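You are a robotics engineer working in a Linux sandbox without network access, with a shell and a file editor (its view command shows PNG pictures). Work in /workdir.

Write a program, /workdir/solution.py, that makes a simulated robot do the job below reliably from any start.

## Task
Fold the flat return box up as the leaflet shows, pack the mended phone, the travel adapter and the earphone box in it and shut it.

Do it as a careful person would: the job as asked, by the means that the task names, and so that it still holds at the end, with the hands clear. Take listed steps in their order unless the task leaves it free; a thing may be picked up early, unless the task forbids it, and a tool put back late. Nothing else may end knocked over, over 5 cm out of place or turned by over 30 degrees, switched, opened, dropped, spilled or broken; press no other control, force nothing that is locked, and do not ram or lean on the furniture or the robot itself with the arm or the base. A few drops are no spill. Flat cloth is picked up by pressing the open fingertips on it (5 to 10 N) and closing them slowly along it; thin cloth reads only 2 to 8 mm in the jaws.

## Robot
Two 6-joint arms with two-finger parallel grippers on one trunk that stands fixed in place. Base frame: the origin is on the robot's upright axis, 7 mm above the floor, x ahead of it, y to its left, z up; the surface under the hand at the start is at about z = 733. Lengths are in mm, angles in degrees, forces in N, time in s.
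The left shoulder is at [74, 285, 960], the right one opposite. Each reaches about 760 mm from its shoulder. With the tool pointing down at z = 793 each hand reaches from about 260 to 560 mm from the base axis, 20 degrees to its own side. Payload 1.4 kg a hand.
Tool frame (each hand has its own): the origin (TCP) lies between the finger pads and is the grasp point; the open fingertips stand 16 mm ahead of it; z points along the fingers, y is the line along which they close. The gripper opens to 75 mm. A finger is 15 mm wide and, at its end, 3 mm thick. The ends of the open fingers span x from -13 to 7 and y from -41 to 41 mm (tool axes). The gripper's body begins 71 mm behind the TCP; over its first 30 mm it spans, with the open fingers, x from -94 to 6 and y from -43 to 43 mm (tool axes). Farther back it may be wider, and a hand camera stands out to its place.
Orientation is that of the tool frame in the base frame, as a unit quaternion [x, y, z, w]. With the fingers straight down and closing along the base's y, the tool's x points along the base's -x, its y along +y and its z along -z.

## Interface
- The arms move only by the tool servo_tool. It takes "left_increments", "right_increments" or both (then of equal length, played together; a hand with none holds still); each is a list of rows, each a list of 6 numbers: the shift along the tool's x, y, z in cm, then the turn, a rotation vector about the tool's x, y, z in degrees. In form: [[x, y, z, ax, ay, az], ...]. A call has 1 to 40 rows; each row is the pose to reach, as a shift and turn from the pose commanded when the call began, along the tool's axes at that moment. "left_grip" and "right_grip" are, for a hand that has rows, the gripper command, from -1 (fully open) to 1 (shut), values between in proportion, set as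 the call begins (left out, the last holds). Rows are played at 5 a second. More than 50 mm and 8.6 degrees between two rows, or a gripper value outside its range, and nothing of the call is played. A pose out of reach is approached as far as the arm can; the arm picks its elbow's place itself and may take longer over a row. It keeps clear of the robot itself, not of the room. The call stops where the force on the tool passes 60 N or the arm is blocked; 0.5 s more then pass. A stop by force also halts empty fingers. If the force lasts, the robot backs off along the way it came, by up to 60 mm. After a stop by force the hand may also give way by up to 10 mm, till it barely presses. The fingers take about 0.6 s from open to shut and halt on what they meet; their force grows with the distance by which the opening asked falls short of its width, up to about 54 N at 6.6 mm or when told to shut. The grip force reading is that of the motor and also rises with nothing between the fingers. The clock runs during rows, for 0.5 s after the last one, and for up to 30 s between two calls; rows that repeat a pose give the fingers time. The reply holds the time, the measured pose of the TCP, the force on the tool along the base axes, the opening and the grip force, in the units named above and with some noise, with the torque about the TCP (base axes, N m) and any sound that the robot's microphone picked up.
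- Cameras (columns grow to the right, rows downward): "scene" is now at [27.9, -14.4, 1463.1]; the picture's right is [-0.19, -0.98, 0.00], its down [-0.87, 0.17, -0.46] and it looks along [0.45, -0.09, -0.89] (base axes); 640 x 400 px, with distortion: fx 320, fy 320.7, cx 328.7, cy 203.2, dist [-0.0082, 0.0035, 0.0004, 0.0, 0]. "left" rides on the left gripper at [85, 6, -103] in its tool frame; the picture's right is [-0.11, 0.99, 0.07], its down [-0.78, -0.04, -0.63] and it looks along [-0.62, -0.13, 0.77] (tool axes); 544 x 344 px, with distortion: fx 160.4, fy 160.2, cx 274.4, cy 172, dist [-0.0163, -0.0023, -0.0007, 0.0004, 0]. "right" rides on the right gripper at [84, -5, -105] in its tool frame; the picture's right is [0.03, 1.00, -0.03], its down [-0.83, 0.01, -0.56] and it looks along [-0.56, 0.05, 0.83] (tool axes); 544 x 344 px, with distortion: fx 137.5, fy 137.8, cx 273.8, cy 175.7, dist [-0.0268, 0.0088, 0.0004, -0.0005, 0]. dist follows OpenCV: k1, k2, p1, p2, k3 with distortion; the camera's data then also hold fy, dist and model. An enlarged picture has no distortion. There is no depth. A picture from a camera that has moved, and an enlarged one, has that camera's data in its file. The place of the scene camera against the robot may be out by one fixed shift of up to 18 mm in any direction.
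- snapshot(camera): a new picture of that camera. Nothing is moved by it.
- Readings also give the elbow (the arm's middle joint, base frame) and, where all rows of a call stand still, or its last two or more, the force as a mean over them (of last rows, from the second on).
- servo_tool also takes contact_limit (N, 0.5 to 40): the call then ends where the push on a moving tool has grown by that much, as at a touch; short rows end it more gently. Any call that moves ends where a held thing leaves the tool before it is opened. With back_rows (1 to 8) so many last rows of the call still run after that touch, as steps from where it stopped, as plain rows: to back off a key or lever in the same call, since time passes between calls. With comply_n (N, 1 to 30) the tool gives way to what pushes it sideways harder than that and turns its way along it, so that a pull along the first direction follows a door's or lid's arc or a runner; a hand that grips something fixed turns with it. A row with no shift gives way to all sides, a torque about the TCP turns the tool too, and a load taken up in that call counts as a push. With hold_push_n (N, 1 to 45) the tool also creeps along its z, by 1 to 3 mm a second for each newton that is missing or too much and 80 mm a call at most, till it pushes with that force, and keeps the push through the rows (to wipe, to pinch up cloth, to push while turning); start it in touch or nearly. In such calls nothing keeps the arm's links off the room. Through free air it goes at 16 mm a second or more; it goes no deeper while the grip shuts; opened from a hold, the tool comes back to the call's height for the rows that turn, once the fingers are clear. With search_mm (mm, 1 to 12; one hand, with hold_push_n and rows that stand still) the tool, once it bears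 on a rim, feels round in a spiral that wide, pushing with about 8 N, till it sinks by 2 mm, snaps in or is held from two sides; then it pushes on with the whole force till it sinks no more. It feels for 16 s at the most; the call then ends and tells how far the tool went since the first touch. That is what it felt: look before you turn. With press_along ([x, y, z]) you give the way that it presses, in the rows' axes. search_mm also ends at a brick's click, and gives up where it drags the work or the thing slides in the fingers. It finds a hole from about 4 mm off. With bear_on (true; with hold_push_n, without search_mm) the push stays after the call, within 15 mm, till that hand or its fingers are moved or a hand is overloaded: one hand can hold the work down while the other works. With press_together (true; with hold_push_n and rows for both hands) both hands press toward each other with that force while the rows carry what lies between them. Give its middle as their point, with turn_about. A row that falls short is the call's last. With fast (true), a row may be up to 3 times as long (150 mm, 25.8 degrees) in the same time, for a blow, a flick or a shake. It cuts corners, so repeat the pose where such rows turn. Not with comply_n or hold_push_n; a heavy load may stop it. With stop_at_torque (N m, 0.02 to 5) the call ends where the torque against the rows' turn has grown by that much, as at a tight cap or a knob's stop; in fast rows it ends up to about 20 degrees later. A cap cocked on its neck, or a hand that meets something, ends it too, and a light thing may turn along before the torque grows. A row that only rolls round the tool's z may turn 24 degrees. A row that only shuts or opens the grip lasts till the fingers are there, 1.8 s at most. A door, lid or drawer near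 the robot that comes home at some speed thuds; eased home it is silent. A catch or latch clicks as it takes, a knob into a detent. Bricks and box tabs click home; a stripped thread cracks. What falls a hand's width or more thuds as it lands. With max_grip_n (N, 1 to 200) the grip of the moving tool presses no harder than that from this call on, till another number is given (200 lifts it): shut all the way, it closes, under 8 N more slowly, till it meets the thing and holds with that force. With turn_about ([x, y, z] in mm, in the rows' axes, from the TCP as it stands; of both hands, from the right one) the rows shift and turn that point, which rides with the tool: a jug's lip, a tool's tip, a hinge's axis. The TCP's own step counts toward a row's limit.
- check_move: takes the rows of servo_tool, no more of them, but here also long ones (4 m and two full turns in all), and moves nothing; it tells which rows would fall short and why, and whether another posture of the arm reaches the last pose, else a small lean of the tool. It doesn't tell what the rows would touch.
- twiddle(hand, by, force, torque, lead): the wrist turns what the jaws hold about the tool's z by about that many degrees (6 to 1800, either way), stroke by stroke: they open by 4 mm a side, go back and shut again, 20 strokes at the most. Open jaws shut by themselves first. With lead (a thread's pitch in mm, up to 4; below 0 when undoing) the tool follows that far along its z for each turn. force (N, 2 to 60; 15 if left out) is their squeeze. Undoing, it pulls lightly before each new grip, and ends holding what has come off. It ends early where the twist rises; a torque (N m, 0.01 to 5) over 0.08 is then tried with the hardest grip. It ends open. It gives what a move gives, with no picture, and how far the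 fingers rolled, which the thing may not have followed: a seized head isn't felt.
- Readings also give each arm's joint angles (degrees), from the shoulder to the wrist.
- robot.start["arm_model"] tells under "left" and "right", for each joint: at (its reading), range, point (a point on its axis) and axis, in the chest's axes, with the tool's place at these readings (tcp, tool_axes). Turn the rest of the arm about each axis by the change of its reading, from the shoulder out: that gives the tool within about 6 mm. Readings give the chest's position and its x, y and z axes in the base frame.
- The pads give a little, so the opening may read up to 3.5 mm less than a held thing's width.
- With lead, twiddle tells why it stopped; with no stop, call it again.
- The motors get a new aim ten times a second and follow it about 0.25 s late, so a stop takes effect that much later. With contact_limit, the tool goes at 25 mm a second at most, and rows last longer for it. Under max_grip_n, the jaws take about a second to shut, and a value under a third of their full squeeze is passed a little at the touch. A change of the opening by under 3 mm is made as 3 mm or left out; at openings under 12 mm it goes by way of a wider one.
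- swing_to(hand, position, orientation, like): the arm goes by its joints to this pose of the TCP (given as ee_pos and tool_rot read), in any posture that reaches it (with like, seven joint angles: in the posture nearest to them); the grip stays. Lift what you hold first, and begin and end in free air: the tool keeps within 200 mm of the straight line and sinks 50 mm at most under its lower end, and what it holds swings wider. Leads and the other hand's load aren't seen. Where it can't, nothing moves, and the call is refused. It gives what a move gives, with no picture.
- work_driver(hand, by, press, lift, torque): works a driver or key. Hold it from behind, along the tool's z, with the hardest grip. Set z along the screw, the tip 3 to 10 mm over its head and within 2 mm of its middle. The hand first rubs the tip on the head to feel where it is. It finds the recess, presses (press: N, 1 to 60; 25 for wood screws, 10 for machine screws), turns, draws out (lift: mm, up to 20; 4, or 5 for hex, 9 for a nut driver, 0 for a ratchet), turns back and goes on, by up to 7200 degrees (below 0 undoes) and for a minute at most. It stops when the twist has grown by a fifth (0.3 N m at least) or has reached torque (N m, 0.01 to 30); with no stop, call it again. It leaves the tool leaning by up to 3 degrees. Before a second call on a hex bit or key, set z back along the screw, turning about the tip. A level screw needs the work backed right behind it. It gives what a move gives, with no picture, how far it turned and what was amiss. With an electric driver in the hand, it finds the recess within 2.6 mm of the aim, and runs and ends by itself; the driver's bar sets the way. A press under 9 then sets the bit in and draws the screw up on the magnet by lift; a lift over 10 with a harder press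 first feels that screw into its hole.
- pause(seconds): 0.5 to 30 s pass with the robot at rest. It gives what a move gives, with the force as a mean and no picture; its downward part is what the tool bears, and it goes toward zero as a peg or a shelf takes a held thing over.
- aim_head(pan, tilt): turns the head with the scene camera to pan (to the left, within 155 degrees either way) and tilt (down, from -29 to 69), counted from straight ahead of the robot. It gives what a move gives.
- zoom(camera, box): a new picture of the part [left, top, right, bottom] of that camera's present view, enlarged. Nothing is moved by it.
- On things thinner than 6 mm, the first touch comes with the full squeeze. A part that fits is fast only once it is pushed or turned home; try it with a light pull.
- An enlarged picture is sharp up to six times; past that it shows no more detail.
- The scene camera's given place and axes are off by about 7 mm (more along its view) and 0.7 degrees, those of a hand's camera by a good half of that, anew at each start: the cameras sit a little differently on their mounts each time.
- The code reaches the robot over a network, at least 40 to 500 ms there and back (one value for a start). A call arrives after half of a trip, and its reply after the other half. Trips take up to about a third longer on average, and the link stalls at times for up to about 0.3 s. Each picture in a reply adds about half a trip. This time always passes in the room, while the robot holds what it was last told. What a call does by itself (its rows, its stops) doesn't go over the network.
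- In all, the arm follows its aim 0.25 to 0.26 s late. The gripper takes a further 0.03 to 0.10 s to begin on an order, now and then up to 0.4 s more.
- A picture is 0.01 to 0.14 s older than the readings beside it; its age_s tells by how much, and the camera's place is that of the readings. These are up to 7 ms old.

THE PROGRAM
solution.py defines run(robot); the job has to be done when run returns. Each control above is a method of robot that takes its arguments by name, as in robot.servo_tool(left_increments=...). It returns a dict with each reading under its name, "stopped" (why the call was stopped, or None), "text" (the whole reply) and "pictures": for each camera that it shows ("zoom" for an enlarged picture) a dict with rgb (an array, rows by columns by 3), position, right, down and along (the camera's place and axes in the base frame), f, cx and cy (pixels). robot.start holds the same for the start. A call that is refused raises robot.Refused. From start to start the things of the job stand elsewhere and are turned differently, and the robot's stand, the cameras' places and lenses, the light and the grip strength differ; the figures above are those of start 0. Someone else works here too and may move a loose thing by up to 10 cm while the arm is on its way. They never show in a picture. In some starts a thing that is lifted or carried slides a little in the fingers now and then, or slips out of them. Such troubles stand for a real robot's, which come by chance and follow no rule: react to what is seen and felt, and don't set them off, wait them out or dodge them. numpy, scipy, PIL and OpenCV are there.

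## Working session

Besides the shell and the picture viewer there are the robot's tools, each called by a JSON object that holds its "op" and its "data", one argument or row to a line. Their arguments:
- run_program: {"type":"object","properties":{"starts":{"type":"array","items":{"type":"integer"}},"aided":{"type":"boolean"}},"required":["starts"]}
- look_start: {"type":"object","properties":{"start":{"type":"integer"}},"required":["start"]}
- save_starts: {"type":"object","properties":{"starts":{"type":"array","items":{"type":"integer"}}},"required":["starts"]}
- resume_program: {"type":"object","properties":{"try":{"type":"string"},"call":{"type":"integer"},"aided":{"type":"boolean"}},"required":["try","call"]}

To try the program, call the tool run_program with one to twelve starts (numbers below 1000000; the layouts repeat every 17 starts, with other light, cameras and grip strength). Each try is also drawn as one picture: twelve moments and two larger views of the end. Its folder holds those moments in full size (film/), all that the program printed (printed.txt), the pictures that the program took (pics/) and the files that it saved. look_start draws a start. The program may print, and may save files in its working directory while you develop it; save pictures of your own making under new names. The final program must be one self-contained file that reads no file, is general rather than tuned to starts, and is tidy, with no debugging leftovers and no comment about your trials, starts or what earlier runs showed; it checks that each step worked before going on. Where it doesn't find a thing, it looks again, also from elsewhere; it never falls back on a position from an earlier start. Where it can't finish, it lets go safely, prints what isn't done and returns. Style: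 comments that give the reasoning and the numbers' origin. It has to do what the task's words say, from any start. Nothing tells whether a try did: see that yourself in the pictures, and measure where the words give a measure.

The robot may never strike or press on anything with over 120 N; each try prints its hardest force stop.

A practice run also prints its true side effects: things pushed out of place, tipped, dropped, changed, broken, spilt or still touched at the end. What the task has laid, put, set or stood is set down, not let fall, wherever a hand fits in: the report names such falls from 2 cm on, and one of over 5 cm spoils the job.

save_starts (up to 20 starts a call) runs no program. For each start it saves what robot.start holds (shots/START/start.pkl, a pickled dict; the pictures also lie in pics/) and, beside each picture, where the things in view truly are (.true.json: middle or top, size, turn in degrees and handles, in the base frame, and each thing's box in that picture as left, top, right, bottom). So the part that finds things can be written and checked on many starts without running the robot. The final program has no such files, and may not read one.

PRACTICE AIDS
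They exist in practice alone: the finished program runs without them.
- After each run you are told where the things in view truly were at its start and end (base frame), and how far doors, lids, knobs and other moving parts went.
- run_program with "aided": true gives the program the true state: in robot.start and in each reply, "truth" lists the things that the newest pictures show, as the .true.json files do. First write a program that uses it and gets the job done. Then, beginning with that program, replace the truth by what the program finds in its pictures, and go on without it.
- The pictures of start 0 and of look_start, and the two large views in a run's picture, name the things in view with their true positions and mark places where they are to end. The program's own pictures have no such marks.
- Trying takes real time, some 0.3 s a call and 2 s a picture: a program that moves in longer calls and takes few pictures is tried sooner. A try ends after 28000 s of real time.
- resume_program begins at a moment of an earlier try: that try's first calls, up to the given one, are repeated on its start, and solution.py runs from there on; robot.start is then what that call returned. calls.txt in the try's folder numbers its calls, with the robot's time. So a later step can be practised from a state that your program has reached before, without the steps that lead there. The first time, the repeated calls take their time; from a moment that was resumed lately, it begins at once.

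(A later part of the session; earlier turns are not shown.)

```bash
cd /workdir && cat src/job.py
```

```text
# ---------------------------------------------------------------- the job
# How far ahead the box stands (mm), and which of its points must be over the table. The hands work between the
# shoulder plate (x = 230) and the end of their reach (630), so the box comes nearer for the work on its lid.
FOR_SIDES, FOR_FRONT, FOR_LID, FOR_SHUTTING = (430, -40), (430, -205), (325, 30), (420, -100)
# Where the other hand pins the card meanwhile (x, y, heading, leans), clear of the working hand and the raised panels.
PIN_FOR_SIDES, PIN_FOR_FRONT = (-22, 32, 180, -7, 20), (18, 22, 125, 5, 26)
PIN_FOR_WINGS, PIN_FOR_FLAP = (180, 30, 125, -10, 28), (-10, 20, 95, 0, 30)
MATCH = 1.5          # of 2: an item that lies free scores above this
GRASP_HEIGHT = 8.0   # mm: the fingertips stay above the cables that lie beside the phone
RAISED = 15.0        # mm: a fingertip gets under an edge that stands so high


class Job(Worker):
    """The steps. Each returns whether a look confirmed it, and may be called again."""

    attempt = 0

    def square_up(self):
        """Lay the blank square to the robot, and calibrate the arms there."""
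        self.find_blank()
        to = self.table.station(*FOR_SIDES, 0 if self.facing > 0 else 180)
        if not self.is_at(to, 15, 15, 7):
            self.calibrate(SURVEY_POSES[:3])
            for down in (0, 0, 4, 0):
                if not self.is_at(to, 12, 12, 5):
                    self.shove(to, down)
            self.find_blank()
        self.calibrate(SURVEY_POSES)
        return self.is_at(to, 25, 25, 10)

    def side_up(self, arm):
        name = self.side_of(arm)
        rest = self.angles[name]
        self.hold(self.rig.other(arm), *PIN_FOR_SIDES)
        if self.rise(name) < RAISED:
            self.pry(arm, (-15, arm.sign * 140.6), (0, -arm.sign), arm.name + " side", 16, 5, (180, 0, 0))
        self.travel({arm: self.at(attitude(180, 0, 35, arm.sign), (0, arm.sign * 155, 5))}, height=60, grip=0)
        # Angle, part of the width, N toward the crease, N round it. The first two slide along the table. Past 140 degrees
        # the ears have to give way, which takes 15 N. A crease keeps 0.55 of a bend that lasts 2.5 s.
        steps = np.array([(2, 1.15, 0, -3), (3, 0.88, 3, -3), (25, 0.8, 2.5, 3.5), (45, 0.75, 1, 5), (70, 0.68, 0, 5),
                          (95, 0.65, 0, 5), (115, 0.68, 0.5, 6), (135, 0.72, 1, 7), (155, 0.72, 1.5, 22)])
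        if rest > 20:
            steps[:, 2:] *= np.clip((steps[:, :1] - rest) / 40, 0, 1)
        self.fold_up(arm, steps, 2.5 if rest < 70 else 0.5)
        ears = {name.replace("side", end + " ear"): (-60, -35, 10) for end in ("front", "back")}
        return self.look(arm, {name: (0, 90, 110), **ears})[name] > 83 - self.attempt

    def ear_in(self, arm, end):
        side, name = arm.name + " side", f"{arm.name} {end} ear"
        self.bring(*FOR_SIDES)
        self.hold(self.rig.other(arm), *PIN_FOR_SIDES)
        through = self.fold_ear(arm, end)
        if end == "back":
            self.right_side(arm)
        seen = self.look(arm, {side: (55, self.angles[side], 105), name: (-50, 82 if through else 20, 105)})
        return through and seen[name] > 70 - 3 * self.attempt

    def front_up(self):
        arm, holder = self.rig.arms
        walls = {name: (50, self.angles[name], 95) for name in FOLDS if "side" in name or "front ear" in name}
        self.bring(*FOR_FRONT)
        self.hold(holder, *PIN_FOR_FRONT)
        if self.rise("inner") < RAISED:
            self.pry(arm, (-176, 54), (1, 0), "front", 11, 3, (86, 0, 20), bites=2)
            self.look(arm, {"front": (0, 15, 50), "top": (0, 15, 50)})
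        if self.rise("inner") >= RAISED:
            self.roll_front(arm)
            self.park(arm, holder)
            self.look(None, {**walls, "front": (0, 90, 95), "top": (0, 81, 95), "inner": (0, 98, 100)})
        # Unless the tabs are in their slots, the wall springs half way back.
        return self.angles["front"] > 78 and self.rise("inner") < 60

    def back_up(self):
        arm, holder = self.rig.arms
        self.bring(*FOR_LID)
        self.hold(holder, *PIN_FOR_WINGS)
        self.fold_back(arm)
        return self.look(arm, {"rock": (0, 44, 70)})["rock"] > 33

    def wing_in(self, arm):
        name = arm.name + " wing"
        self.get_under_wing(arm)
        # Angle, part of the width, N toward the crease, N round it.
        steps = [(12, 0.84, 7, 3), (28, 0.8, 6, 5), (45, 0.75, 3, 5), (70, 0.68, 1, 5), (95, 0.65, 0, 5), (125, 0.7, 1, 6), (152, 0.72, 1.5, 6)]
        self.fold_up(arm, steps, 0.8, 198, 87.2, 41, -12)
        rock = self.angles["rock"]
        return self.look(arm, {name: (0, 88, 105), "rock": (rock - 8, rock, rock + 4)})[name] > 72

    def flap_in(self):
        arm, holder = self.rig.arms
        self.bring(*FOR_LID)
        self.hold(holder, *PIN_FOR_FLAP)
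        if self.attempt:
            self.look_at_lid((0, 30, 75))
        self.fold_flap(arm)
        return self.look_at_lid((0, 57, 75))["flap"] > 42

    def look_at_lid(self, flap):
        """The left hand's camera sees the open lid in profile. flap is (least, expected, most)."""
        arm, lid = self.rig.left, self.angles["lid"]
        self.travel({arm: self.at(attitude(90, -14, 25), (150, 170, 130))}, height=max(130, self.tip(arm)[2]), grip=0)
        return self.look(arm, {"rock": (0, 0, 60), "back": (0, 43, 95), "lid": (-15, lid if lid > 12 else 0, 100), "flap": flap})

    def stand_tray(self):
        arm, other = self.rig.arms
        self.release()
        self.park(other)
        self.right_tray(arm)
        self.angles.update(back=self.angles["back"] + self.angles["rock"], rock=0.0)
        self.let_up(arm, (0, 0, 70))
        angles = self.look_at_lid((-1, 0, 1))
        return angles["rock"] < 8 and angles["back"] > 25

    def pry(self, arm, edge, inward, crease, push, lift, turn, bites=1):
        """Raise a flat panel: a fingertip presses against its cut edge and takes it up by friction.

        The finger's flank overhangs by 15 degrees, so the hand leans back as soon as the edge is off the table. Where it
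        can't, a first short bite leaves the edge some millimetres up, so that in the second it cannot roll off the tip.
        """
        rig, holder, push = self.rig, self.rig.other(arm), push + min(self.attempt, 2)
        edge, inward = np.array([*edge, 0.0]), np.array([*inward, 0.0])
        axes = rot(np.cross(inward, EZ), 2.5) @ attitude(*turn, arm.sign)
        corner = TIP + (0, 9.5 * np.sign(axes[:, 1] @ inward), 0)
        pin, brace = holder.push, -HOLD * EZ - self.along(0.6 * push * inward)
        self.travel({arm: self.at(axes, edge - 9 * inward + 25 * EZ)}, height=65, grip=0)
        for bite in range(1, bites + 1):
            rig.move({arm: self.at(axes, edge - 9 * inward - 2 * EZ)}, speed=40, dwell=1)
            rig.move({arm: shifted(arm.stay(), self.along(2 * inward - EZ)), holder: holder.goal},
                     push={arm: self.along(4 * inward - 8 * EZ), holder: brace})
            # The fingertips may stick on the table; opening them brings one to the edge all the same.
            rig.move({arm: arm.goal}, grip={arm: 14}, dwell=4)
            self.say("open", arm)  # DEV
            rig.move({arm: shifted(arm.stay(), self.along(inward))}, push={arm: self.along(push * inward - 7 * EZ)}, dwell=1)
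            self.say("bear", arm)  # DEV
            start, (_, point, axis, _) = self.tip(arm) + axes @ (corner - TIP), PANELS[crease]
            for angles in ((0.5, 2, 3.5 if bites > 1 else 6), range(9, 50, 5))[:1 + (bite == bites)]:
                path, forces = [], []
                for angle in angles:
                    fold = turn_about(axis, (*point, 0), angle)
                    lean = rot(np.cross(inward, EZ), min(2 * angle, 12) * (bites == 1))
                    path.append(self.at(lean @ axes, start + apply(fold, edge) - edge, corner))
                    # The push turns less than the path: it would hold down a short panel that lags behind.
                    fade = np.interp(angle, (6, 20, 55), (1, 1, 0.7) if bite == 1 else (1, 0.6, 0.4))
                    force = fade * push * inward + lift * min(1.0, 0.1 + angle / 22) * EZ
                    forces.append(self.along(rot(axis, angle * (0.5 if bites == 1 else 1)) @ force))
                if FINE:  # DEV
                    for p, f in zip(path[:-1], forces): rig.move({arm: p}, push={arm: f}, speed=40); self.say("fine", arm)  # DEV
                    path, forces = path[-1:], forces[-1:]  # DEV
                rig.move({arm: path}, push={arm: forces}, speed=40)
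                self.say("lift", arm)  # DEV
                if angle > 9 or (self.tip(arm) - start) @ inward > 12:          # done, or slipped off
                    # Back along the arc, since the panel follows the finger.
                    self.let_up(arm, -22 * inward + 12 * EZ)
                    rig.move({holder: holder.goal}, push={holder: pin})
                    self.say("let go", arm)  # DEV
                    return
            rig.move({arm: arm.stay()}, push={arm: NO_PUSH})
            rig.move({arm: shifted(arm.goal, self.along(-4 * inward))}, grip={arm: 0}, dwell=3)
            self.say("bitten", arm)  # DEV

    def fold_ear(self, arm, end):
        s, e = arm.sign, -1 if end == "front" else 1
        side, name = arm.name + " side", f"{arm.name} {end} ear"
        path, forces = [], []
        for angle in (-45, -10, 22, 45, 68, 90) + ((116, 141) if end == "front" else (105, 117)):
            part = np.clip(angle / 90, 0, 1)
            axes = attitude(50, 0, 22 - 12 * part, s) if e < 0 else attitude(180 - 45 * part, -20, 25 - 10 * part, s)
            panel = panel_poses({side: min(self.angles[side], 92) - 3 * part, name: angle})[name]
            # A low push tips the side in least: the ear's corner would else dip into the seams that it passes over.
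            path.append(self.at(axes, apply(panel, (e * 106, s * np.interp(angle, (45, 90), (107, 120)), np.interp(angle, (-45, 30), (-34, -5))))))
            forces.append(self.along(panel[:3, 2] * 2.0 * (angle > 0)))
        self.travel({arm: path[0]}, height=80)
        self.rig.move({arm: path[1:]}, push={arm: forces[1:]}, speed=70, dwell=1)
        self.say("ear", arm)  # DEV
        self.rig.take(self.rig.robot.pause(seconds=5))
        lack = np.linalg.norm(apply(arm.now, TIP) - apply(arm.goal, TIP))
        self.rig.move({arm: path[-3:1:-1]}, push={arm: NO_PUSH}, speed=90)
        self.say("ear free %.0f" % lack, arm)  # DEV
        return lack < 22

    def right_side(self, arm):
        """The ears have pulled the side outward, which lifts their ends above the front wall: push it upright again."""
        path = [self.at(attitude(180, 0, 30, arm.sign), (0, arm.sign * y, 27)) for y in (135, 93, 135)]
        self.travel({arm: path[0]}, height=75)
        self.rig.move({arm: path[1]}, push={arm: self.along((0, -4 * arm.sign, 0))}, speed=50, dwell=10)
        self.say("upright", arm)  # DEV
        self.rig.move({arm: path[2]}, push={arm: NO_PUSH}, speed=40)

    def roll_front(self, arm):
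        rig, s = self.rig, arm.sign
        y = s * 55

        def place(x, z, width, lean=0.0):
            # The finger on the box's inner side does the pushing.
            return self.at(attitude(90, lean, 25, s), (x, y, z), (0, s * width / 2, 16))
        self.travel({arm: place(-190, 6, 0, -5)}, height=self.rise("inner") + 25, grip=0)
        path = [(-172, 4, -10), (-155, 28, -16), (-128, 52, -20), (-100, 70, -20)]
        rig.move({arm: [place(x, z, 0, lean) for x, z, lean in path]}, push={arm: self.along((3, 0, 0))}, speed=60)
        self.say("front up", arm)  # DEV
        for x, z, width, lean, force in ((-85, 82, 30, -20, (2, 0, 0)), (-68, 86, 64, -20, (3, 0, 0)), (-50, 86, 64, -18, (3, 0, -1)),
                                         (-36, 76, 64, -16, (3, 0, -4)), (-29, 62, 64, -14, (3, 0, -6)), (-29, 47, 58, -10, (3, 0, -9)),
                                         (-34, 35, 45, -6, (3, 0, -10)), (-43, 25, 32, -3, (4, 0, -10)), (-54, 20, 21, 0, (4, 0, -8)),
                                         (-64, 18, 9, 0, (4, 0, -8))):
            rig.move({arm: place(x, z, width, lean)}, push={arm: self.along(force)}, grip={arm: width}, speed=45)
            self.say("roll", arm)  # DEV
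        presser = rig.other(arm)
        rig.move({arm: arm.stay()}, push={arm: -7 * EZ})
        self.let_up(presser)
        axes = attitude(180, 0, 20, -s)
        self.travel({presser: self.at(axes, (-67, -s * 50, 68))}, height=80)
        self.say("above", presser)  # DEV
        rig.move({presser: self.at(axes, (-67, -s * 50, 52))}, speed=35)
        for force in (10, 20, 30, 42):
            rig.move({presser: presser.goal}, push={presser: -force * EZ}, dwell=1)
            self.say("press", presser)  # DEV
        self.let_up(presser)
        self.say("pressed", presser)  # DEV
        rig.move({arm: arm.stay()}, push={arm: NO_PUSH})
        rig.move({arm: arm.goal}, grip={arm: 40}, dwell=2)
        self.let_up(arm, (0, 0, 115 - self.tip(arm)[2]))
        self.say("off", arm)  # DEV

    def fold_flap(self, arm):
        """Draw the lid up with the far finger, take the flap in the jaws and tip it toward the tray while the lid goes down."""
        rig, s = self.rig, arm.sign

        def flap(slope, fold):
            return self.box @ panel_poses({"back": slope, "flap": fold})["flap"]

        def hook(slope, away=0.0):
            end = apply(inv(self.box) @ flap(slope, self.angles["flap"]), (293.5, s * 25, 0))
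            return self.at(attitude(90, -8, 25, s), end + away * EX, (0, s * 32, -4))
        slope = self.angles["back"] + 0.75 * self.angles["lid"]
        self.travel({arm: hook(slope, 14)}, height=self.rise("flap") + 35, grip=64)
        self.say("behind flap", arm)  # DEV
        slopes = np.linspace(slope, 68, 5)
        rig.move({arm: [hook(a, -2) for a in slopes]}, push={arm: [self.along(rot(-EY, a) @ (-3, 0, 1)) for a in slopes]}, speed=50, dwell=1)
        self.say("lid up", arm)  # DEV
        if DRY: self.angles.update(back=75, flap=23)  # DEV
        held = inv(flap(75, 23)) @ self.at(attitude(90, -8, 25, s), apply(inv(self.box) @ flap(75, 23), (263, s * 17, CARD / 2)))
        rig.move({arm: flap(75, 23) @ held}, push={arm: NO_PUSH}, grip={arm: 30}, speed=30, dwell=2)
        rig.move({arm: arm.goal}, grip={arm: 0}, dwell=5, max_grip_n=30)
        self.say("pinch", arm)  # DEV
        # A slight pull keeps the crease between back wall and lid straight.
        bends = [(68, 36), (60, 50), (52, 66), (44, 82), (38, 96), (34, 108)]
        rig.move({arm: [flap(*b) @ held for b in bends]}, push={arm: [self.along(rot(-EY, b[0]) @ (3, 0, -1)) for b in bends]}, speed=60, dwell=10)
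        self.say("flap", arm)  # DEV
        if DRY: self.angles.update(back=43, flap=55)  # DEV
        rig.move({arm: [flap(*b) @ held for b in ((40, 85), (44, 60))]}, push={arm: NO_PUSH}, speed=60)
        rig.move({arm: arm.goal}, grip={arm: 40}, dwell=3, max_grip_n=200)
< truncated lines 253-323 >
... 90))
        self.say("free", arm)  # DEV

    def fold_back(self, arm):
        """Fold the back wall's crease with the lid pinned flat: the stiff tray is the lever."""
        s = arm.sign

        def place(angle, away=0.0):
            floor = panel_poses({"rock": angle})["floor"]
            return self.at(attitude(90, -8, 35, s), apply(floor, (-75 - away, s * 45, 36)))
        self.travel({arm: place(0, 14)}, height=75, grip=0)
        self.rig.move({arm: place(0, -1)}, push={arm: self.along((6, 0, 0))}, speed=35, dwell=1)
        self.say("at front", arm)  # DEV
        angles = np.arange(8, 89, 10)
        self.rig.move({arm: [place(a) for a in angles]}, push={arm: [self.along(rot(EY, a) @ (8, 0, 0)) for a in angles]}, speed=55)
        if DRY: self.angles.update(rock=88); self.rig.move({arm: arm.goal})  # DEV
        self.say("rock", arm)  # DEV
        self.rig.take(self.rig.robot.pause(seconds=10))
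        self.rig.move({arm: [place(70), place(55)]}, push={arm: [self.along(rot(EY, a) @ (5, 0, -1)) for a in (70, 55)]}, speed=60)
        if DRY: self.angles.update(rock=44)  # DEV
        self.let_up(arm, (-20, 0, 30))
        self.travel({arm: self.at(attitude(120, 0, 20, s), (40, s * 190, 140))})
        self.say("rocked", arm)  # DEV

    def right_tray(self, arm):
        """Press the tipped tray down on the table, which swings the lid up."""
        s, rock = arm.sign, self.angles["rock"]

        def place(angle, off=0.0):
            return self.at(attitude(100, 5 + angle / 4, 28, s), apply(panel_poses({"rock": angle})["floor"], (10, s * 5, CARD + off)))
        self.travel({arm: place(rock, 85)}, height=100, grip=0)
        self.rig.move({arm: [place(a) for a in np.linspace(rock, 0, 5)] + [place(0, -3)]}, speed=50)
        self.say("righted", arm)  # DEV

    def tuck(self, arm):
        """Bend the flap in while the lid comes down, so that it passes inside the front wall."""
        extra = {arm: NO_PUSH}
        for lid, flap in ((42, 68), (52, 70), (57, 82), (61, 98), (65, 112), (73, 112), (81, 104)):
            poses = panel_poses({"back": 90, "lid": lid, "flap": flap})
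            levers = [apply(poses["flap"], (277.5, 0, 0)) - apply(poses[n], (*PANELS[n][1], 1.5)) for n in ("lid", "flap")]
            fx, fz = np.linalg.solve([[-r[2], r[0]] for r in levers], (220, 190 * np.clip((flap - 55) / 25, 0, 1)))
            fx = min(fx, 7.0) * (flap > 75)
            push = self.along((fx, 0, max(fz, -2 - 0.4 * fx))) + extra[arm]
            self.rig.move({arm: self.on_flap(arm, 90, lid, flap, 16)}, push={arm: push}, speed=35, dwell=1)
            self.rig.insist([arm], extra)
            if DRY: self.angles.update(lid=lid, flap=flap)  # DEV
            self.say("tuck", arm)  # DEV
        self.rig.move({arm: arm.stay()}, push={arm: self.along((3, 0, -6))}, dwell=1)

    def packed(self, item):
        """Whether the item lies in the tray, clear of the lid's wings and flap; also its pose, if it is in there."""
        inner = np.abs(apply(inv(self.box), PLAN)[..., :2]) < (HALF_X, HALF_Y)
        match, place = self.zoom(self.box[:3, 3], 130).find_item(item, self.box[2, 3] + CARD, inner.all(-1))
        self.spotted("in box", item, match, place)  # DEV
        if match < 1.3:
            return False, None
        x, y, _ = apply(inv(self.box) @ place, [(a * item.size[0] / 2, b * item.size[1] / 2, 0) for a in (-1, 1) for b in (-1, 1)]).T
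        return -55 < x.min() and x.max() < 74 and np.abs(y).max() < 85, place

    def find(self, item):
        """Search the table for an item: in three enlarged pictures, and then from above with each hand."""
        z, where = self.box[2, 3], (self.table.top > 0) & (np.linalg.norm(PLAN[..., :2] - self.box[:2, 3], axis=-1) > 90)
        sights = [self.zoom((500, y, z), 290) for y in (260, 0, -260)]
        match, place = max((s.find_item(item, z, where) for s in sights), key=lambda m: m[0])
        self.spotted("scene", item, match, place)  # DEV
        for arm in self.rig.arms:
            if match < MATCH:
                self.travel({arm: tip_at(attitude(180, -10, 0, arm.sign), (450, arm.sign * 230, z + 150))})
                match, place = self.hand_sight(arm).find_item(item, z, where)
                self.park(arm)
        if match < MATCH:
            raise Failed(f"the {item.name} is not to be seen")
        return place

    def choose_grasp(self, item, place):
        """The arm, the pose of its fingers across the item's width, and how far the hand leans toward its camera.

        About 15 degrees of that lean will keep the fingers' backs off the tray's side; more, or a roll, extends the reach.
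        """
        def has_room(grasp):
            parts = apply(grasp, [(90, 0, -122), (-95, 40, -60), (-95, -40, -60), (0, 45, -60), (0, -45, -60)])
            x, y, z = apply(inv(self.box), parts).T
            on_box = (np.abs(y) < 105) & (np.abs(x - 75) < 165) & (z < np.interp(x, (70, 190), (65, 180)))
            return not on_box.any() and self.table.between_ends(parts)

        arms = sorted(self.rig.arms, key=lambda arm: -arm.sign * place[1, 3])
        leans = sorted(product(range(-20, 40, 7), range(-30, 31, 6)), key=lambda a: abs(a[0] - 16) + 2 * abs(a[1]))
        for arm, (pitch, roll) in product(arms, leans):
            for turned in sorted((place, place @ flat_pose(0, 0, 0, 180)), key=lambda t: t[0, 0] - arm.sign * t[1, 0]):
                grasp = turned @ tip_at(rot(EX, roll) @ attitude(0, pitch), (-4, 0, GRASP_HEIGHT))
                q = arm.solve(grasp)
                if q is not None and q[2] > 42 and all(self.can_reach(arm, shifted(grasp, h * EZ)) for h in (0, 70)) and has_room(grasp):
                    return arm, grasp, pitch
        raise Failed(f"the {item.name} is out of reach")

    def pick(self, item, place):
        """Hover, look whether the item is still there, and take it."""
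        for _ in range(4):
            arm, grasp, pitch = self.choose_grasp(item, place)
            self.travel({arm: shifted(grasp, 70 * EZ)}, height=0, grip=item.size[1] + 18)
            near = np.linalg.norm(PLAN[..., :2] - place[:2, 3], axis=-1) < 130
            match, seen = self.hand_sight(arm).find_item(item, place[2, 3], near)
            self.spotted("hand", item, match, seen)  # DEV
            if match < 1.15:
                raise Failed(f"the {item.name} is no longer where it was seen")
            moved, place = gap(place, seen)[0], seen
            if moved < 15:
                break
        arm, grasp, pitch = self.choose_grasp(item, place)
        self.rig.move({arm: shifted(grasp, 22 * EZ)}, speed=60, dwell=1)
        self.rig.settle(arm, 2.5)
        self.rig.move({arm: grasp}, speed=35, dwell=1)
        self.rig.settle(arm)
        self.say("at item", arm)  # DEV
        self.rig.move({arm: arm.goal}, grip={arm: 0}, dwell=6, max_grip_n=item.squeeze)
        self.say("grip", arm)  # DEV
        return arm, pitch, place

    def pack(self, item, slot):
        self.bring(*FOR_SHUTTING)
        self.release()
        self.park(*self.rig.arms)
        self.look()
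        done, place = self.packed(item) if self.attempt else (False, None)
        if done:
            return True
        arm, pitch, place = self.pick(item, self.find(item) if place is None else place)
        # How far from the item's middle, pins included, the fingers have taken it, counted toward the camera.
        grasp = inv(place) @ arm.now
        along = (apply(grasp, TIP)[0] - item.pins / 2) * np.sign(grasp[0, 0])
        target = self.box @ flat_pose(*slot, CARD, arm.sign * 90) @ tip_at(attitude(0, np.clip(pitch, 12, 22)), (along, 0, GRASP_HEIGHT))
        self.rig.carrying = True
        try:
            for stage in (shifted(arm.goal, 20 * EZ), shifted(target, 65 * EZ)):
                if abs(arm.width - item.size[1]) > 9:
                    raise Failed(f"the {item.name} is not in the fingers")
                self.travel({arm: stage}, height=apply(stage, TIP)[2] - self.box[2, 3])
                self.say("carry", arm)  # DEV
            self.rig.settle(arm)
            self.rig.move({arm: shifted(target, 10 * EZ)}, speed=50, dwell=1)
            self.rig.settle(arm, 2.5)
            self.say("low", arm)  # DEV
        finally:
            self.put_down(arm)
        self.park(arm)
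        return self.packed(item)[0]

    def put_down(self, arm):
        """Lower what the hand holds until something bears it, open a little and draw the fingers out."""
        self.rig.carrying = False
        self.rig.take(self.robot.pause(seconds=0.5))
        if arm.width > 10:
            self.rig.move({arm: shifted(arm.goal, (GRASP_HEIGHT - 3 - self.tip(arm)[2]) * EZ)}, speed=35, dwell=1)
        self.say("down", arm)  # DEV
        self.rig.move({arm: arm.stay()}, grip={arm: arm.width + 7}, dwell=4, max_grip_n=200)
        self.let_up(arm, (0, 0, 80 - self.tip(arm)[2]))
        self.say("out", arm)  # DEV

    def steps(self):
        """In the leaflet's order."""
        left, right = self.rig.arms
        ears = [(f"folding the {arm.name} {end} ear in", self.ear_in, arm, end) for arm in (right, left) for end in ("front", "back")]
        return [("laying the flat box square", self.square_up),
                ("folding the left side up", self.side_up, left),
                ("folding the right side up", self.side_up, right),
                *ears,
                ("rolling the front wall over", self.front_up),
                ("folding the back wall up", self.back_up),
                ("folding the left wing in", self.wing_in, left),
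                ("folding the right wing in", self.wing_in, right),
                ("standing the box on its floor", self.stand_tray),
                ("folding the flap in", self.flap_in),
                ("packing the phone", self.pack, PHONE, (38, 8)),
                ("packing the travel adapter", self.pack, ADAPTER, (-19, 36)),
                ("packing the earphone box", self.pack, EARPHONES, (-19, -42)),
                ("shutting the lid", self.shut)]

    def persist(self, step, *details):
        """Try a step until a look confirms it. Returns what went wrong last, or None."""
        for self.attempt in range(6):
            try:
                if step(*details):
                    return None
                trouble = "it did not hold"
            except (Failed, self.robot.Refused) as error:
                trouble = str(error)
                self.trouble()  # DEV
                with suppress(Failed, self.robot.Refused):
                    self.back_off()
            self.robot.note("AGAIN", step.__name__, trouble)  # DEV
            if self.attempt + 1 >= TRIES: break  # DEV
        return trouble

    def shove(self, to, down):
        """Move the blank between two fingertips at its side edges: from above, they may grip it less than the table does.

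        They bear on the table with down (N): sticky ones follow best without, slippery ones may need it to keep the edges.
        """
        rig, arms = self.rig, self.rig.arms

        def beside(arm, x, y=155, z=0):
            return self.at(attitude(180, 0, 3, arm.sign), (x, arm.sign * y, z))

        def merit(x):
            return min(min(30, self.table.room(beside(arm, x)[:3, 3])) * self.can_reach(arm, beside(arm, x)) for arm in arms) - abs(x) / 20
        x, before = max(range(-80, 81, 20), key=merit), self.box
        self.travel({arm: beside(arm, x, z=40) for arm in arms}, height=40)
        self.look()
        if self.is_at(before, 8, 8, 4):
            rig.move({arm: beside(arm, x, z=-6) for arm in arms}, speed=45, dwell=1)
            squeeze = {arm: self.along((0, -9.0 * arm.sign, 0)) for arm in arms}
            rig.move({arm: [arm.stay(), beside(arm, x, 143, self.tip(arm)[2])] for arm in arms},
                     push={arm: [-5 * EZ, squeeze[arm] - 3.5 * EZ] for arm in arms}, speed=25, dwell=1)
            self.say("squeeze", arms[0]); self.say("squeeze", arms[1])  # DEV
            motion = [blend(self.box, to, s) @ inv(self.box) for s in np.linspace(0.1, 1, 10)]
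            rig.move({arm: [m @ arm.goal for m in motion] for arm in arms},
                     push={arm: [m[:3, :3] @ squeeze[arm] - down * EZ for m in motion] for arm in arms}, speed=45, dwell=1)
            self.box = to
            rig.insist(arms, dict.fromkeys(arms, NO_PUSH), (1, 1, 0))
            self.say("shoved", arms[0]); self.say("shoved", arms[1])  # DEV
            rig.move({arm: [shifted(arm.stay(), self.along((0, y * arm.sign, z))) for y, z in ((0, 0), (8, 8), (12, 45))] for arm in arms},
                     push=dict.fromkeys(arms, NO_PUSH), speed=60)
            self.look()

    def fold_up(self, arm, steps, seconds, x=0.0, crease=HALF_Y, width=WALL, pitch=0):
        """With the fingertips behind a side or wing, press it far over for a while, since it springs half way back."""
        s = arm.sign

        def place(angle, radius=0.65):
            axes = attitude(180, pitch, np.clip(65 - 0.3 * angle, 20, 35), s)
            return self.at(axes, self.on_side(arm, angle, radius * width, 3, x, crease))
        forces = [self.along(rot(EX, s * a) @ (0, -s * inward, turning)) for a, _, inward, turning in steps]
        self.rig.move({arm: [place(a, r) for a, r, _, _ in steps]}, push={arm: forces}, speed=45)
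        self.say("up", arm)  # DEV
        self.rig.take(self.robot.pause(seconds=seconds))
        self.say("folded", arm)  # DEV
        if self.tip(arm)[2] < 5:
            raise Failed("the finger has slipped off the card")
        self.rig.move({arm: [place(120), place(85), place(50, 0.8), place(35, 1.35)]}, push={arm: NO_PUSH}, speed=70)
        self.say("free", arm)  # DEV

    def get_under_wing(self, arm):
        """One hand tips the tray back by 9 degrees, so that the lid hovers. Then it pins the lid, with the wing on the other's finger."""
        rig, s, holder, rock = self.rig, arm.sign, self.rig.other(arm), self.angles["rock"]

        def hook(angle, away=0.0):
            rim = apply(panel_poses({"rock": angle})["floor"], (-63, -s * 30, 51))
            return self.at(attitude(95, 0, 28, -s), rim + (9 + away, 0, -18))

        def finger(y, z):
            return self.at(attitude(180, -12, 38, s), (198, s * y, z))
        self.release()
        self.travel({holder: hook(rock, 20), arm: finger(145, 8)}, height=110, grip=0)
        rig.move({holder: [hook(rock), hook(rock - 9)]}, speed=30, dwell=1)
        self.say("tipped", holder)  # DEV
        rig.move({arm: [finger(136, 4), finger(122, 4)]}, speed=30, dwell=1)
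        rig.settle(arm, 2.5)
        self.say("under", arm)  # DEV
        rig.move({holder: hook(rock, 15)}, speed=30)
        self.travel({holder: self.at(attitude(*PIN_FOR_WINGS[2:], -s), (PIN_FOR_WINGS[0], -s * PIN_FOR_WINGS[1], 45))})
        self.say("rests", arm)  # DEV
        self.pin(holder, *PIN_FOR_WINGS, against=8)
        self.say("pinned", arm)  # DEV
```

```bash
cd /workdir && sed -n 250,326p src/job.py
```

```text
        if DRY: self.angles.update(back=43, flap=55)  # DEV
        rig.move({arm: [flap(*b) @ held for b in ((40, 85), (44, 60))]}, push={arm: NO_PUSH}, speed=60)
        rig.move({arm: arm.goal}, grip={arm: 40}, dwell=3, max_grip_n=200)
        self.let_up(arm, (-8, 10, 65))
        self.say("flap free", arm)  # DEV

    def on_flap(self, arm, back, lid, flap, overlap, away=0.0):
        """The pose with the fingers reaching so far over the flap's end, on its outer side."""
        s, slope = arm.sign, back + lid + flap
        panel = panel_poses({"back": back, "lid": lid, "flap": flap})["flap"]
        axes = attitude(95, np.interp(back + lid, (10, 55, 145, 170), (-4, -16, -16, -30)), np.interp(back + lid, (20, 70, 120, 150), (30, 42, 42, 30)), s)
        # The flank bears on the edge at first; once the flap leans forward, the tip bears on its face.
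        flank = self.at(axes, apply(panel, (293.5, s * 15, 0)) + away * EX, (0, -s * (2.5 + 0.27 * overlap), 16 - overlap))
        tip = self.at(axes, apply(panel, (293.5 - overlap, s * 5, -4 - away)))
        return blend(flank, tip, np.clip((slope - 115) / 20, 0, 1))

    def swing_lid(self, arm, angles, overlap):
        """Hook over the flap's end and draw the lid through these pairs of back wall and lid angles."""
        now, flap = (self.angles["back"], self.angles["lid"]), self.angles["flap"]
        target = self.on_flap(arm, *now, flap, overlap, 15)
        self.travel({arm: target}, height=apply(inv(self.box) @ target, TIP)[2] + overlap + 25, grip=0)
        self.rig.move({arm: self.on_flap(arm, *now, flap, overlap, -4)}, push={arm: self.along((-2, 0, 0))}, speed=50, dwell=1)
        self.say("hook", arm)  # DEV
        for a in [a for a in angles if sum(a) > sum(now) + 8]:
            target = self.on_flap(arm, *a, flap + 8, overlap)
            x, _, z = apply(inv(self.box) @ target, TIP)
            self.rig.move({arm: target}, push={arm: self.along((-1.8 * (x + HALF_X) / z, 0, -1.8))}, speed=50)
            self.say("swing", arm)  # DEV

    def plant(self, arm, x, lean):
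        """Stand the shut fingers on the table against a wall of the box, as a stop for it."""
        axes, y = attitude(90, lean, 35, arm.sign), arm.sign * 3
        self.travel({arm: self.at(axes, (x + 8 * np.sign(x), y, 12))}, height=75, grip=0)
        self.rig.move({arm: [self.at(axes, (x, y, z)) for z in (9, 1)]}, speed=35, dwell=1)
        self.rig.move({arm: arm.stay()}, push={arm: -12 * EZ}, dwell=1)
        self.say("stop", arm)  # DEV

    def shut(self):
        rig, (arm, stop) = self.rig, self.rig.arms
        self.park(stop)
        self.look_at_lid((52, 57, 62 + 10 * self.attempt))
        self.plant(stop, -75, -16)
        self.swing_lid(arm, [(55, 10), (70, 15), (85, 20), (90, 30)], 16)
        rig.move({arm: arm.stay()}, push={arm: self.along((-1, 0, -2))})
        self.let_up(stop, (-10, -40, 8))
        axes = attitude(90, 0, 35, stop.sign)
        rig.move({stop: [self.at(axes, p) for p in ((-90, -150, 50), (20, -170, 75))]}, dwell=1)
        angles = self.look(stop, {"back": (30, 90, 100), "lid": (0, 31, 70), "flap": (40, 68, 100)})
        if angles["back"] + angles["lid"] < 100:
            raise Failed("the lid has slipped from the finger")
        rig.move({stop: [self.at(axes, p) for p in ((110, -150, 75), (110, -40, 75))]})
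        self.plant(stop, 94, 0)
        self.tuck(arm)
        self.let_up(stop, (12, -10, 80))
        self.say("stop off", arm)  # DEV
        self.press_home(stop)
        self.park(stop)
        self.travel({arm: self.at(attitude(110, -10, 35), (-30, 130, 60))}, height=90)
        angles = self.look(arm, {"back": (30, 88, 95), "lid": (20, 93, 100), "flap": (30, 86, 100)})
        return angles["back"] + angles["lid"] > 172

    def press_home(self, arm):
        rig, s = self.rig, arm.sign
        axes = attitude(90, 0, 35, s)
        rig.move({arm: [self.at(axes, (5, s * 16, z)) for z in (88, 64)]}, push={arm: [np.zeros(3), -7 * EZ]}, speed=50, dwell=1)
        self.say("on lid", arm)  # DEV
        self.let_up(rig.other(arm), (-25, -s * 20, 30))
        self.say("tuck off", arm)  # DEV
        for force in (12, 20, 26):
            rig.move({arm: self.at(axes, (5, s * 16, 53))}, push={arm: self.along((-2, 0, -force))}, speed=30, dwell=1)
            self.say("down", arm)  # DEV
        rig.take(rig.robot.pause(seconds=15))
        self.say("press", arm)  # DEV
        self.let_up(arm, (0, 0, 90))
        self.say("free", arm)  # DEV

    def fold_back(self, arm):
```

```bash
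cd /workdir && cat src/worker.py src/model.py
```

```text
# ---------------------------------------------------------------- looking, and moves that all steps use
HOLD = 36.0          # N on the card: with a friction of 0.45 on the table it withstands the prying finger
NO_PUSH = np.zeros(3)
# Poses for pictures of the blank, spread like those of the folding: fingertip (mm from the box), heading, leans.
SURVEY_POSES = [((-20, 20, 90), 180, 0, 0), ((-30, 110, 70), 180, 0, 35), ((-70, 60, 70), 120, -25, 10), ((20, 30, 70), 240, 10, 10),
                ((-40, -50, 70), 160, -10, 20), ((60, 100, 80), 210, 5, -5), ((-80, 20, 60), 170, -18, 0), ((110, 30, 70), 100, -10, 30)]


def attitude(heading, lean_x=0.0, lean_y=0.0, sign=1):
    """Tool axes with the camera side toward heading and the hand leaning toward +x, +y; sign -1 mirrors in y."""
    return rotv(np.radians([-sign * lean_y, lean_x, 0])) @ rot(EZ, sign * (heading - 180)) @ DOWN


def tip_at(axes, point, tip=TIP):
    """The tool pose that puts its point tip at a point."""
    return pose(axes, np.asarray(point, float) - axes @ np.asarray(tip, float))


class Worker:
    """Knows where the box is and how far each crease is folded."""

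    def __init__(self, robot):
        self.robot, self.rig = robot, Rig(robot)
        self.box = flat_pose(430, -50, 740, 0)       # the middle of the search
        self.angles = dict.fromkeys(FOLDS + ["rock"], 0.0)
        self.scene_error = np.eye(4)
        self.palettes = {}
        self.overview = self.table = self.held = None

    def scene(self):
        self.overview = View(self.robot.snapshot(camera="scene")["pictures"]["scene"])
        self.overview.pose = self.overview.given @ self.scene_error
        self.palettes["scene"] = palette(self.overview, self.box[2, 3])
        return Sight(self.overview, *self.palettes["scene"])

    def zoom(self, points, margin):
        """An enlarged scene picture of these points and so many mm around them."""
        pixels = self.overview.project(np.reshape(points, (-1, 1, 3)) + margin * np.r_[np.eye(3), -np.eye(3)]).reshape(-1, 2)
        size = self.overview.size
        corners = np.r_[np.clip(pixels.min(0), 0, size - 40), np.clip(pixels.max(0), 40, size)]
        view = View(self.robot.zoom(camera="scene", box=[int(c) for c in corners])["pictures"]["zoom"])
        view.pose = view.given @ self.scene_error
        return Sight(view, *self.palettes["scene"])

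    def hand_sight(self, arm):
        return Sight(self.rig.hand_view(arm), *self.palettes[arm.name])

    def corners(self, angles):
        return np.vstack([apply(self.box @ t, CORNERS[name]) for name, t in panel_poses(angles).items()])

    def rise(self, name):
        """How high a panel reaches over the table."""
        return apply(panel_poses(self.angles)[name], CORNERS[name])[:, 2].max()

    def look(self, arm=None, folds=None):
        """Find the box anew, and the folds given as name: (least, expected, most).

        From above a fold hardly shows, so the camera of a free hand beside it helps. If the model doesn't fit, the box
        may have been moved, or else another fold has changed.
        """
        folds = folds or {}
        guess = {**self.angles, **{name: f[1] for name, f in folds.items()}}
        asked = {name: f[::2] for name, f in folds.items()}
        worked = {name: (-50 if "ear" in name else 0, 125) for name in FOLDS if self.angles[name]}
        close = [self.hand_sight(arm)] if arm else []
        for shift, turn, free in ((20, 8, asked), (140, 50, asked), (140, 50, {**worked, **asked})):
            scene = self.zoom(self.corners(guess), shift + 10)
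            _, box, angles = fit_box([scene] + close, self.box, guess, free, shift, turn)
            self.saw(scene, close, box, angles, {n: (f[0], guess[n], f[1]) for n, f in free.items()}, guess)  # DEV
            if scene.misfit(box, angles) < 0.12:
                self.box, self.angles = box, angles
                return angles
        raise Failed("the box does not look as it should")

    def find_blank(self):
        """Find the flat blank. Its known size and level lie also correct the scene camera and give the table's height."""
        self.park(*self.rig.arms)
        for pan, tilt in ((-4, 61), (20, 58), (-28, 58)):
            self.rig.take(self.robot.aim_head(pan=pan, tilt=tilt))
            sight = self.scene()
            fits = [fit_box([sight], flat_pose(430, 8 * pan, self.box[2, 3], yaw), {}, {}, 220, 55) for yaw in (0, 90, 180, 270)]
            self.box = max(fits, key=lambda fit: fit[0])[1]
            if sight.misfit(self.box, {}) > 0.25:
                continue
            view = self.zoom(self.corners({}), 25).view
            found = locate_camera(view, inv(self.box) @ view.pose)
            if found:
                seen = view.given @ inv(found[0])
                self.box = flat_pose(*seen[:3, 3], yaw_of(seen))
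                self.scene_error = inv(view.given) @ self.box @ found[0]
                sight.view.pose = sight.view.given @ self.scene_error
                self.table = Table(sight, self.box)
                self.zero()  # DEV
                return
        raise Failed("the flat box is not to be seen")

    def calibrate(self, poses):
        """Learn each arm's reading errors from its camera's pictures of the flat blank."""
        before = self.box
        for arm in self.rig.arms:
            arm.sightings, misses = [], []
            for point, *turn in poses:
                target = tip_at(attitude(*turn, arm.sign), self.box[:3, 3] + np.multiply(point, (1, arm.sign, 1)))
                if not self.can_reach(arm, target):
                    continue
                self.rig.move({arm: target}, speed=160, dwell=2, free=True)
                view = self.rig.hand_view(arm)
                camera = inv(self.box) @ view.pose
                found = locate_camera(view, aim_at_blank(view, camera) if len(arm.sightings) < 3 else camera)
                if found:
                    self.palettes.setdefault(arm.name, palette(view, self.box[2, 3]))
                    arm.sightings.append((view.q, self.box @ found[0], found[1]))
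                    misses = arm.calibrate()
            self.robot.note(arm.name, np.array(misses), arm.errors[:9])  # DEV
            self.park(arm)
            if np.sum(np.less(misses, 3)) < len(poses) / 2:          # in standard deviations
                raise Failed(f"the {arm.name} hand's pictures of the flat box don't agree")
        self.look()
        if gap(before, self.box)[0] > 4:
            raise Failed("the flat box moved while it was measured")

    @property
    def facing(self):
        """1 if the lid points away from the robot, -1 if the box lies the other way round."""
        return 1 if self.box[0, 0] >= 0 else -1

    @property
    def frame(self):
        """The box frame, turned half round if need be: the two sides are alike either way."""
        return self.box @ np.diag([self.facing, self.facing, 1, 1])

    def side_of(self, arm):
        return "left side" if arm.sign == self.facing else "right side"

    def at(self, axes, point, tip=TIP):
        """Like tip_at, with axes and point in the box frame."""
        return self.frame @ tip_at(axes, point, tip)

    def along(self, vector):
        return self.frame[:3, :3] @ np.asarray(vector, float)

    def tip(self, arm):
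        return apply(inv(self.frame) @ arm.now, TIP)

    @staticmethod
    def can_reach(arm, target):
        """Within the joints' ranges, and with camera and wrist off the shoulder plate (x under 145, z about 885)."""
        parts = apply(target, [(90, 0, -122), (-44, 0, -165)])
        clear = np.hypot(np.maximum(parts[:, 0] - 145, 0), parts[:, 2] - 885) > (50, 85)
        return clear.all() and arm.margin(arm.reach(target, arm.q_goal)) > 5

    def is_at(self, place, within_x, within_y, within_yaw):
        off = inv(place) @ self.box
        return abs(off[0, 3]) < within_x and abs(off[1, 3]) < within_y and abs(yaw_of(off)) < within_yaw

    @staticmethod
    def on_side(arm, angle, radius, outside=3.0, x=0.0, crease=HALF_Y):
        """A point of a side or wing on the arm's side of the box, folded up by an angle."""
        return (x, arm.sign * crease, CARD / 2) + rot(EX, arm.sign * angle) @ (0, arm.sign * radius, -outside)

    def raised(self, tool, height):
        return shifted(tool, EZ * max(0.0, self.box[2, 3] + height - apply(tool, TIP)[2]))

    def travel(self, targets, height=90.0, grip=None):
        """Up, across with the fingertips at least so high over the table, and down to the targets."""
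        paths = {arm: [self.raised(arm.goal, height), self.raised(target, height), target] for arm, target in targets.items()}
        for arm, path in paths.items():
            if gap(*path[:2])[1] > 130:          # the short way round might lead past the wrist's stop
                path.insert(1, pose(attitude(160, -5, 10, arm.sign), (path[0][:3, 3] + path[1][:3, 3]) / 2))
        self.rig.move(paths, speed=160, push=dict.fromkeys(targets, NO_PUSH),
                      grip=None if grip is None else dict.fromkeys(targets, grip), dwell=1)

    def park(self, *arms):
        """Out of the scene camera's view of the table, by a way that keeps each hand off its own upper arm."""
        parked = {arm: pose(attitude(195, sign=arm.sign), (250, arm.sign * 375, 930)) for arm in arms}
        paths = {}
        for arm, target in parked.items():
            if gap(arm.goal, target)[0] > 30:
                up = self.raised(arm.goal, 120)
                if arm.width > 3 and self.tip(arm)[2] < 100:          # shutting down there might pinch something
                    self.rig.move({arm: up}, push={arm: NO_PUSH})
                paths[arm] = [up, shifted(blend(up, target, 0.4), max(0.0, 340 - up[0, 3]) * EX), target]
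        self.rig.move(paths, speed=180, push=dict.fromkeys(arms, NO_PUSH), grip=dict.fromkeys(arms, 0))
        self.say("park")  # DEV

    def let_up(self, arm, by=(0, 0, 30)):
        """Take the push off where the hand is, then move away."""
        if self.held and self.held[0] is arm:
            self.held = None
        here = arm.stay()
        self.rig.move({arm: [here, shifted(here, self.along(by))]}, push={arm: NO_PUSH}, speed=70)
        if arm.adrift:
            self.rig.anchor(arm)

    def release(self):
        if self.held:
            self.let_up(self.held[0], (0, 0, 50))

    def back_off(self):
        """After trouble: both hands let go and draw back upward. One that is too near the trunk or the other for that goes aside."""
        arms = self.rig.arms
        with suppress(Failed):
            self.rig.move({arm: arm.stay() for arm in arms}, push=dict.fromkeys(arms, NO_PUSH),
                          grip={arm: max(20, arm.width) for arm in arms}, dwell=3, max_grip_n=200)
        for aside, arm in product((0, 30, 60), arms):
            lack = 125 - self.tip(arm)[2]
            if lack > 15 or arm.adrift:
                with suppress(Failed):
                    self.let_up(arm, (aside * (arm.now[0, 3] < 330), aside * arm.sign, np.clip(lack, 0, 125 - 3 * (aside % 60))))

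    def hold(self, arm, x, y, *turn):
        """Pin the card down with shut fingertips, the hand leaning out of the other's way."""
        if self.held != (arm, x, y):
            self.release()
            other = self.rig.other(arm)
            self.travel({arm: self.at(attitude(*turn, arm.sign), (x, arm.sign * y, 30)),
                         other: self.at(attitude(180, 0, 15, other.sign), (max(x - 60, -20), other.sign * 170, 90))}, grip=0)
            self.pin(arm, x, y, *turn)
            self.look()
            if np.linalg.norm(self.tip(arm) - (x, arm.sign * y, 0)) > 22:
                raise Failed("the finger does not pin the card where it should")

    def bring(self, x, borne):
        """Carry the box by a raised side to the place for the next step, unless it is there."""
        for _ in range(4):
            # A box that lies the wrong way round takes two turns: the wrist rolls 130 degrees.
            to = self.table.station(x, borne, 0 if self.facing > 0 else -50)
            if self.is_at(to, 12, 25, 6):
                return
            arm = self.rig.left if -90 < yaw_of(self.box) < -15 else self.rig.right
            angle = self.angles[self.side_of(arm)]
            grasp = self.at(attitude(180, 0, 90 - angle, arm.sign), self.on_side(arm, angle, 29, 0))
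            self.release()
            self.park(self.rig.other(arm))
            self.travel({arm: shifted(grasp, 35 * EZ)}, grip=40)
            self.rig.move({arm: grasp}, speed=60, dwell=1)
            self.rig.move({arm: grasp}, grip={arm: 0}, dwell=5, max_grip_n=20)
            self.say("pinch", arm)  # DEV
            # It turns about the middle of the whole sheet, and then high enough to pass over the items.
            middle, held = pose(p=(58, 0, 0)), inv(self.box) @ arm.now
            lift = (38 if gap(self.box, to)[1] > 20 else 6) * EZ
            path = [shifted(blend(self.box @ middle, to @ middle, s) @ inv(middle) @ held, lift) for s in np.linspace(0, 1, 7)]
            self.box = to
            self.rig.move({arm: path + [to @ held]}, speed=70, dwell=1)
            self.say("brought", arm)  # DEV
            self.rig.move({arm: arm.goal}, grip={arm: 30}, dwell=3, max_grip_n=200)
            self.park(arm)
            self.look(None, {name: (0, self.angles[name], 100) for name in FOLDS if "side" in name})

    def pin(self, arm, x, y, *turn, against=0.0):
        """Come down on the card and bear on it, while the other hand pushes toward this one with so many N."""
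        other = self.rig.other(arm)
        self.rig.move({arm: self.at(attitude(*turn, arm.sign), (x, arm.sign * y, 0))}, speed=45)
        self.rig.move({arm: arm.now, other: [other.goal] * 9}, dwell=1,
                      push={arm: HOLD * self.along((0, -0.2 * arm.sign, -1)),
                            other: np.linspace(NO_PUSH, self.along((0, against * arm.sign, 0)), 9)})
        self.held = (arm, x, y)
        self.say("hold", arm)  # DEV


# ---------------------------------------------------------------- the box
# Box frame: origin on the table under the middle of the floor panel, x toward the lid, y to the left, z up.
# The die-cut (mm) was measured in enlarged pictures of the flat blank.
CARD = 3.0
HALF_X, HALF_Y, WALL = 71.5, 91.5, 49.2


def _both_halves(points):
    return points + [(x, -y) for x, y in points[::-1]]


def _panels():
    """name: (parent, a point of the crease, the axis of the fold, the flat outline counter-clockwise)."""
    p = {"floor": (None, None, None, _both_halves([(71.5, 91.5), (-71.5, 91.5)])),
         "front": ("floor", (-71.5, 0), EY, _both_halves([(-71.5, 92.8), (-120.7, 92.8)])),
         "top": ("front", (-120.7, 0), EY, _both_halves([(-120.7, 88.6), (-127.4, 88.6)])),
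         "inner": ("top", (-127.4, 0), EY, _both_halves([(-127.4, 88.6), (-174.3, 85.6), (-174.3, 67.5), (-177.3, 65.5),
                                                         (-177.3, 35), (-174.3, 33)])),
         "back": ("floor", (71.5, 0), -EY, _both_halves([(121, 91.5), (71.5, 91.5)])),
         "lid": ("back", (121, 0), -EY, _both_halves([(253.5, 87.2), (121, 87.2)])),
         "flap": ("lid", (253.5, 0), -EY, _both_halves([(293.5, 72), (253.5, 82)]))}
    for s, side in ((1, "left"), (-1, "right")):
        def half(points):
            return [(x, s * y) for x, y in points][::s]
        p[side + " side"] = ("floor", (0, s * 91.5), s * EX, half([(68.5, 91.5), (68.5, 140.6), (-68.5, 140.6), (-68.5, 91.5)]))
        p[side + " front ear"] = (side + " side", (-68.3, 0), EY,
                                  half([(-68.3, 94.7), (-68.3, 138.5), (-108.3, 138.5), (-128, 128.3), (-128, 94.7)]))
        p[side + " back ear"] = (side + " side", (68.3, 0), -EY,
                                 half([(125.3, 94.8), (125.3, 128.4), (105.7, 138.5), (68.3, 138.5), (68.3, 94.8)]))
        p[side + " wing"] = ("lid", (0, s * 87.2), s * EX,
                             half([(247.3, 87.2), (232.5, 127.7), (172.4, 127.7), (156.6, 120), (143.7, 111.5), (135, 103.5),
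                                   (129, 94.5), (127.5, 87.2)]))
    return p


PANELS = _panels()
FOLDS = [n for n in PANELS if n != "floor"]
SLOTS = [[(-67, y0), (-67, y1), (-62.3, y1), (-62.3, y0)] for y0, y1 in ((32, 68.6), (-68.6, -32))]


def panel_poses(angles):
    """Each panel's motion from its place in the flat blank, in the box frame.

    "rock" folds the back crease the other way round: the tray tips up and the back wall stays where it is.
    """
    out = {}
    for name, (parent, point, axis, _) in PANELS.items():
        if parent is None:
            out[name] = turn_about(EY, (HALF_X, 0, CARD / 2), angles.get("rock", 0.0))
        else:
            fold = turn_about(axis, (*point, CARD / 2), angles.get(name, 0.0))
            out[name] = fold if name == "back" else out[parent] @ fold
    return out


def _cut_edges(spacing=4.0):
    """Points along the cut edges of each panel, with their outward normals."""
    out = {}
    outlines = {n: np.array(v[3], np.float32) for n, v in PANELS.items()}
    for name, outline in outlines.items():
        rows = []
        for k, loop in enumerate([outline] + ([np.array(s) for s in SLOTS] if name == "floor" else [])):
            for a, b in zip(loop, np.roll(loop, -1, 0)):
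                length = np.linalg.norm(b - a)
                normal = np.array([b[1] - a[1], a[0] - b[0]]) / length
                count = int((length - 3) / spacing)
                for i in range(count):
                    p = a + (b - a) * (0.5 + (i - (count - 1) / 2) * spacing / length)
                    probe = tuple(float(v) for v in p + 0.8 * normal)
                    if k or all(cv2.pointPolygonTest(o, probe, False) < 0 for o in outlines.values()):
                        rows.append([*p, CARD / 2, *normal, 0])
        out[name] = np.array(rows).reshape(-1, 6)
    return out


CUT_EDGES = _cut_edges()
CORNERS = {name: np.array([(*p, z) for p in panel[3] for z in (0, CARD)]) for name, panel in PANELS.items()}

# Sizes (mm) are those in the pictures and vary by some percent; the adapter's is that of its body.
# share: the part of its outline that shows its colour. squeeze: N, least for the light carton.
Item = namedtuple("Item", "name size colour share squeeze pins")
PHONE = Item("phone", (111, 46, 17), "blue", 0.25, 22, 0)
ADAPTER = Item("travel adapter", (51, 36, 22), "white", 0.6, 22, 21)
EARPHONES = Item("earphone box", (64, 44, 20), "orange", 0.6, 10, 0)
```

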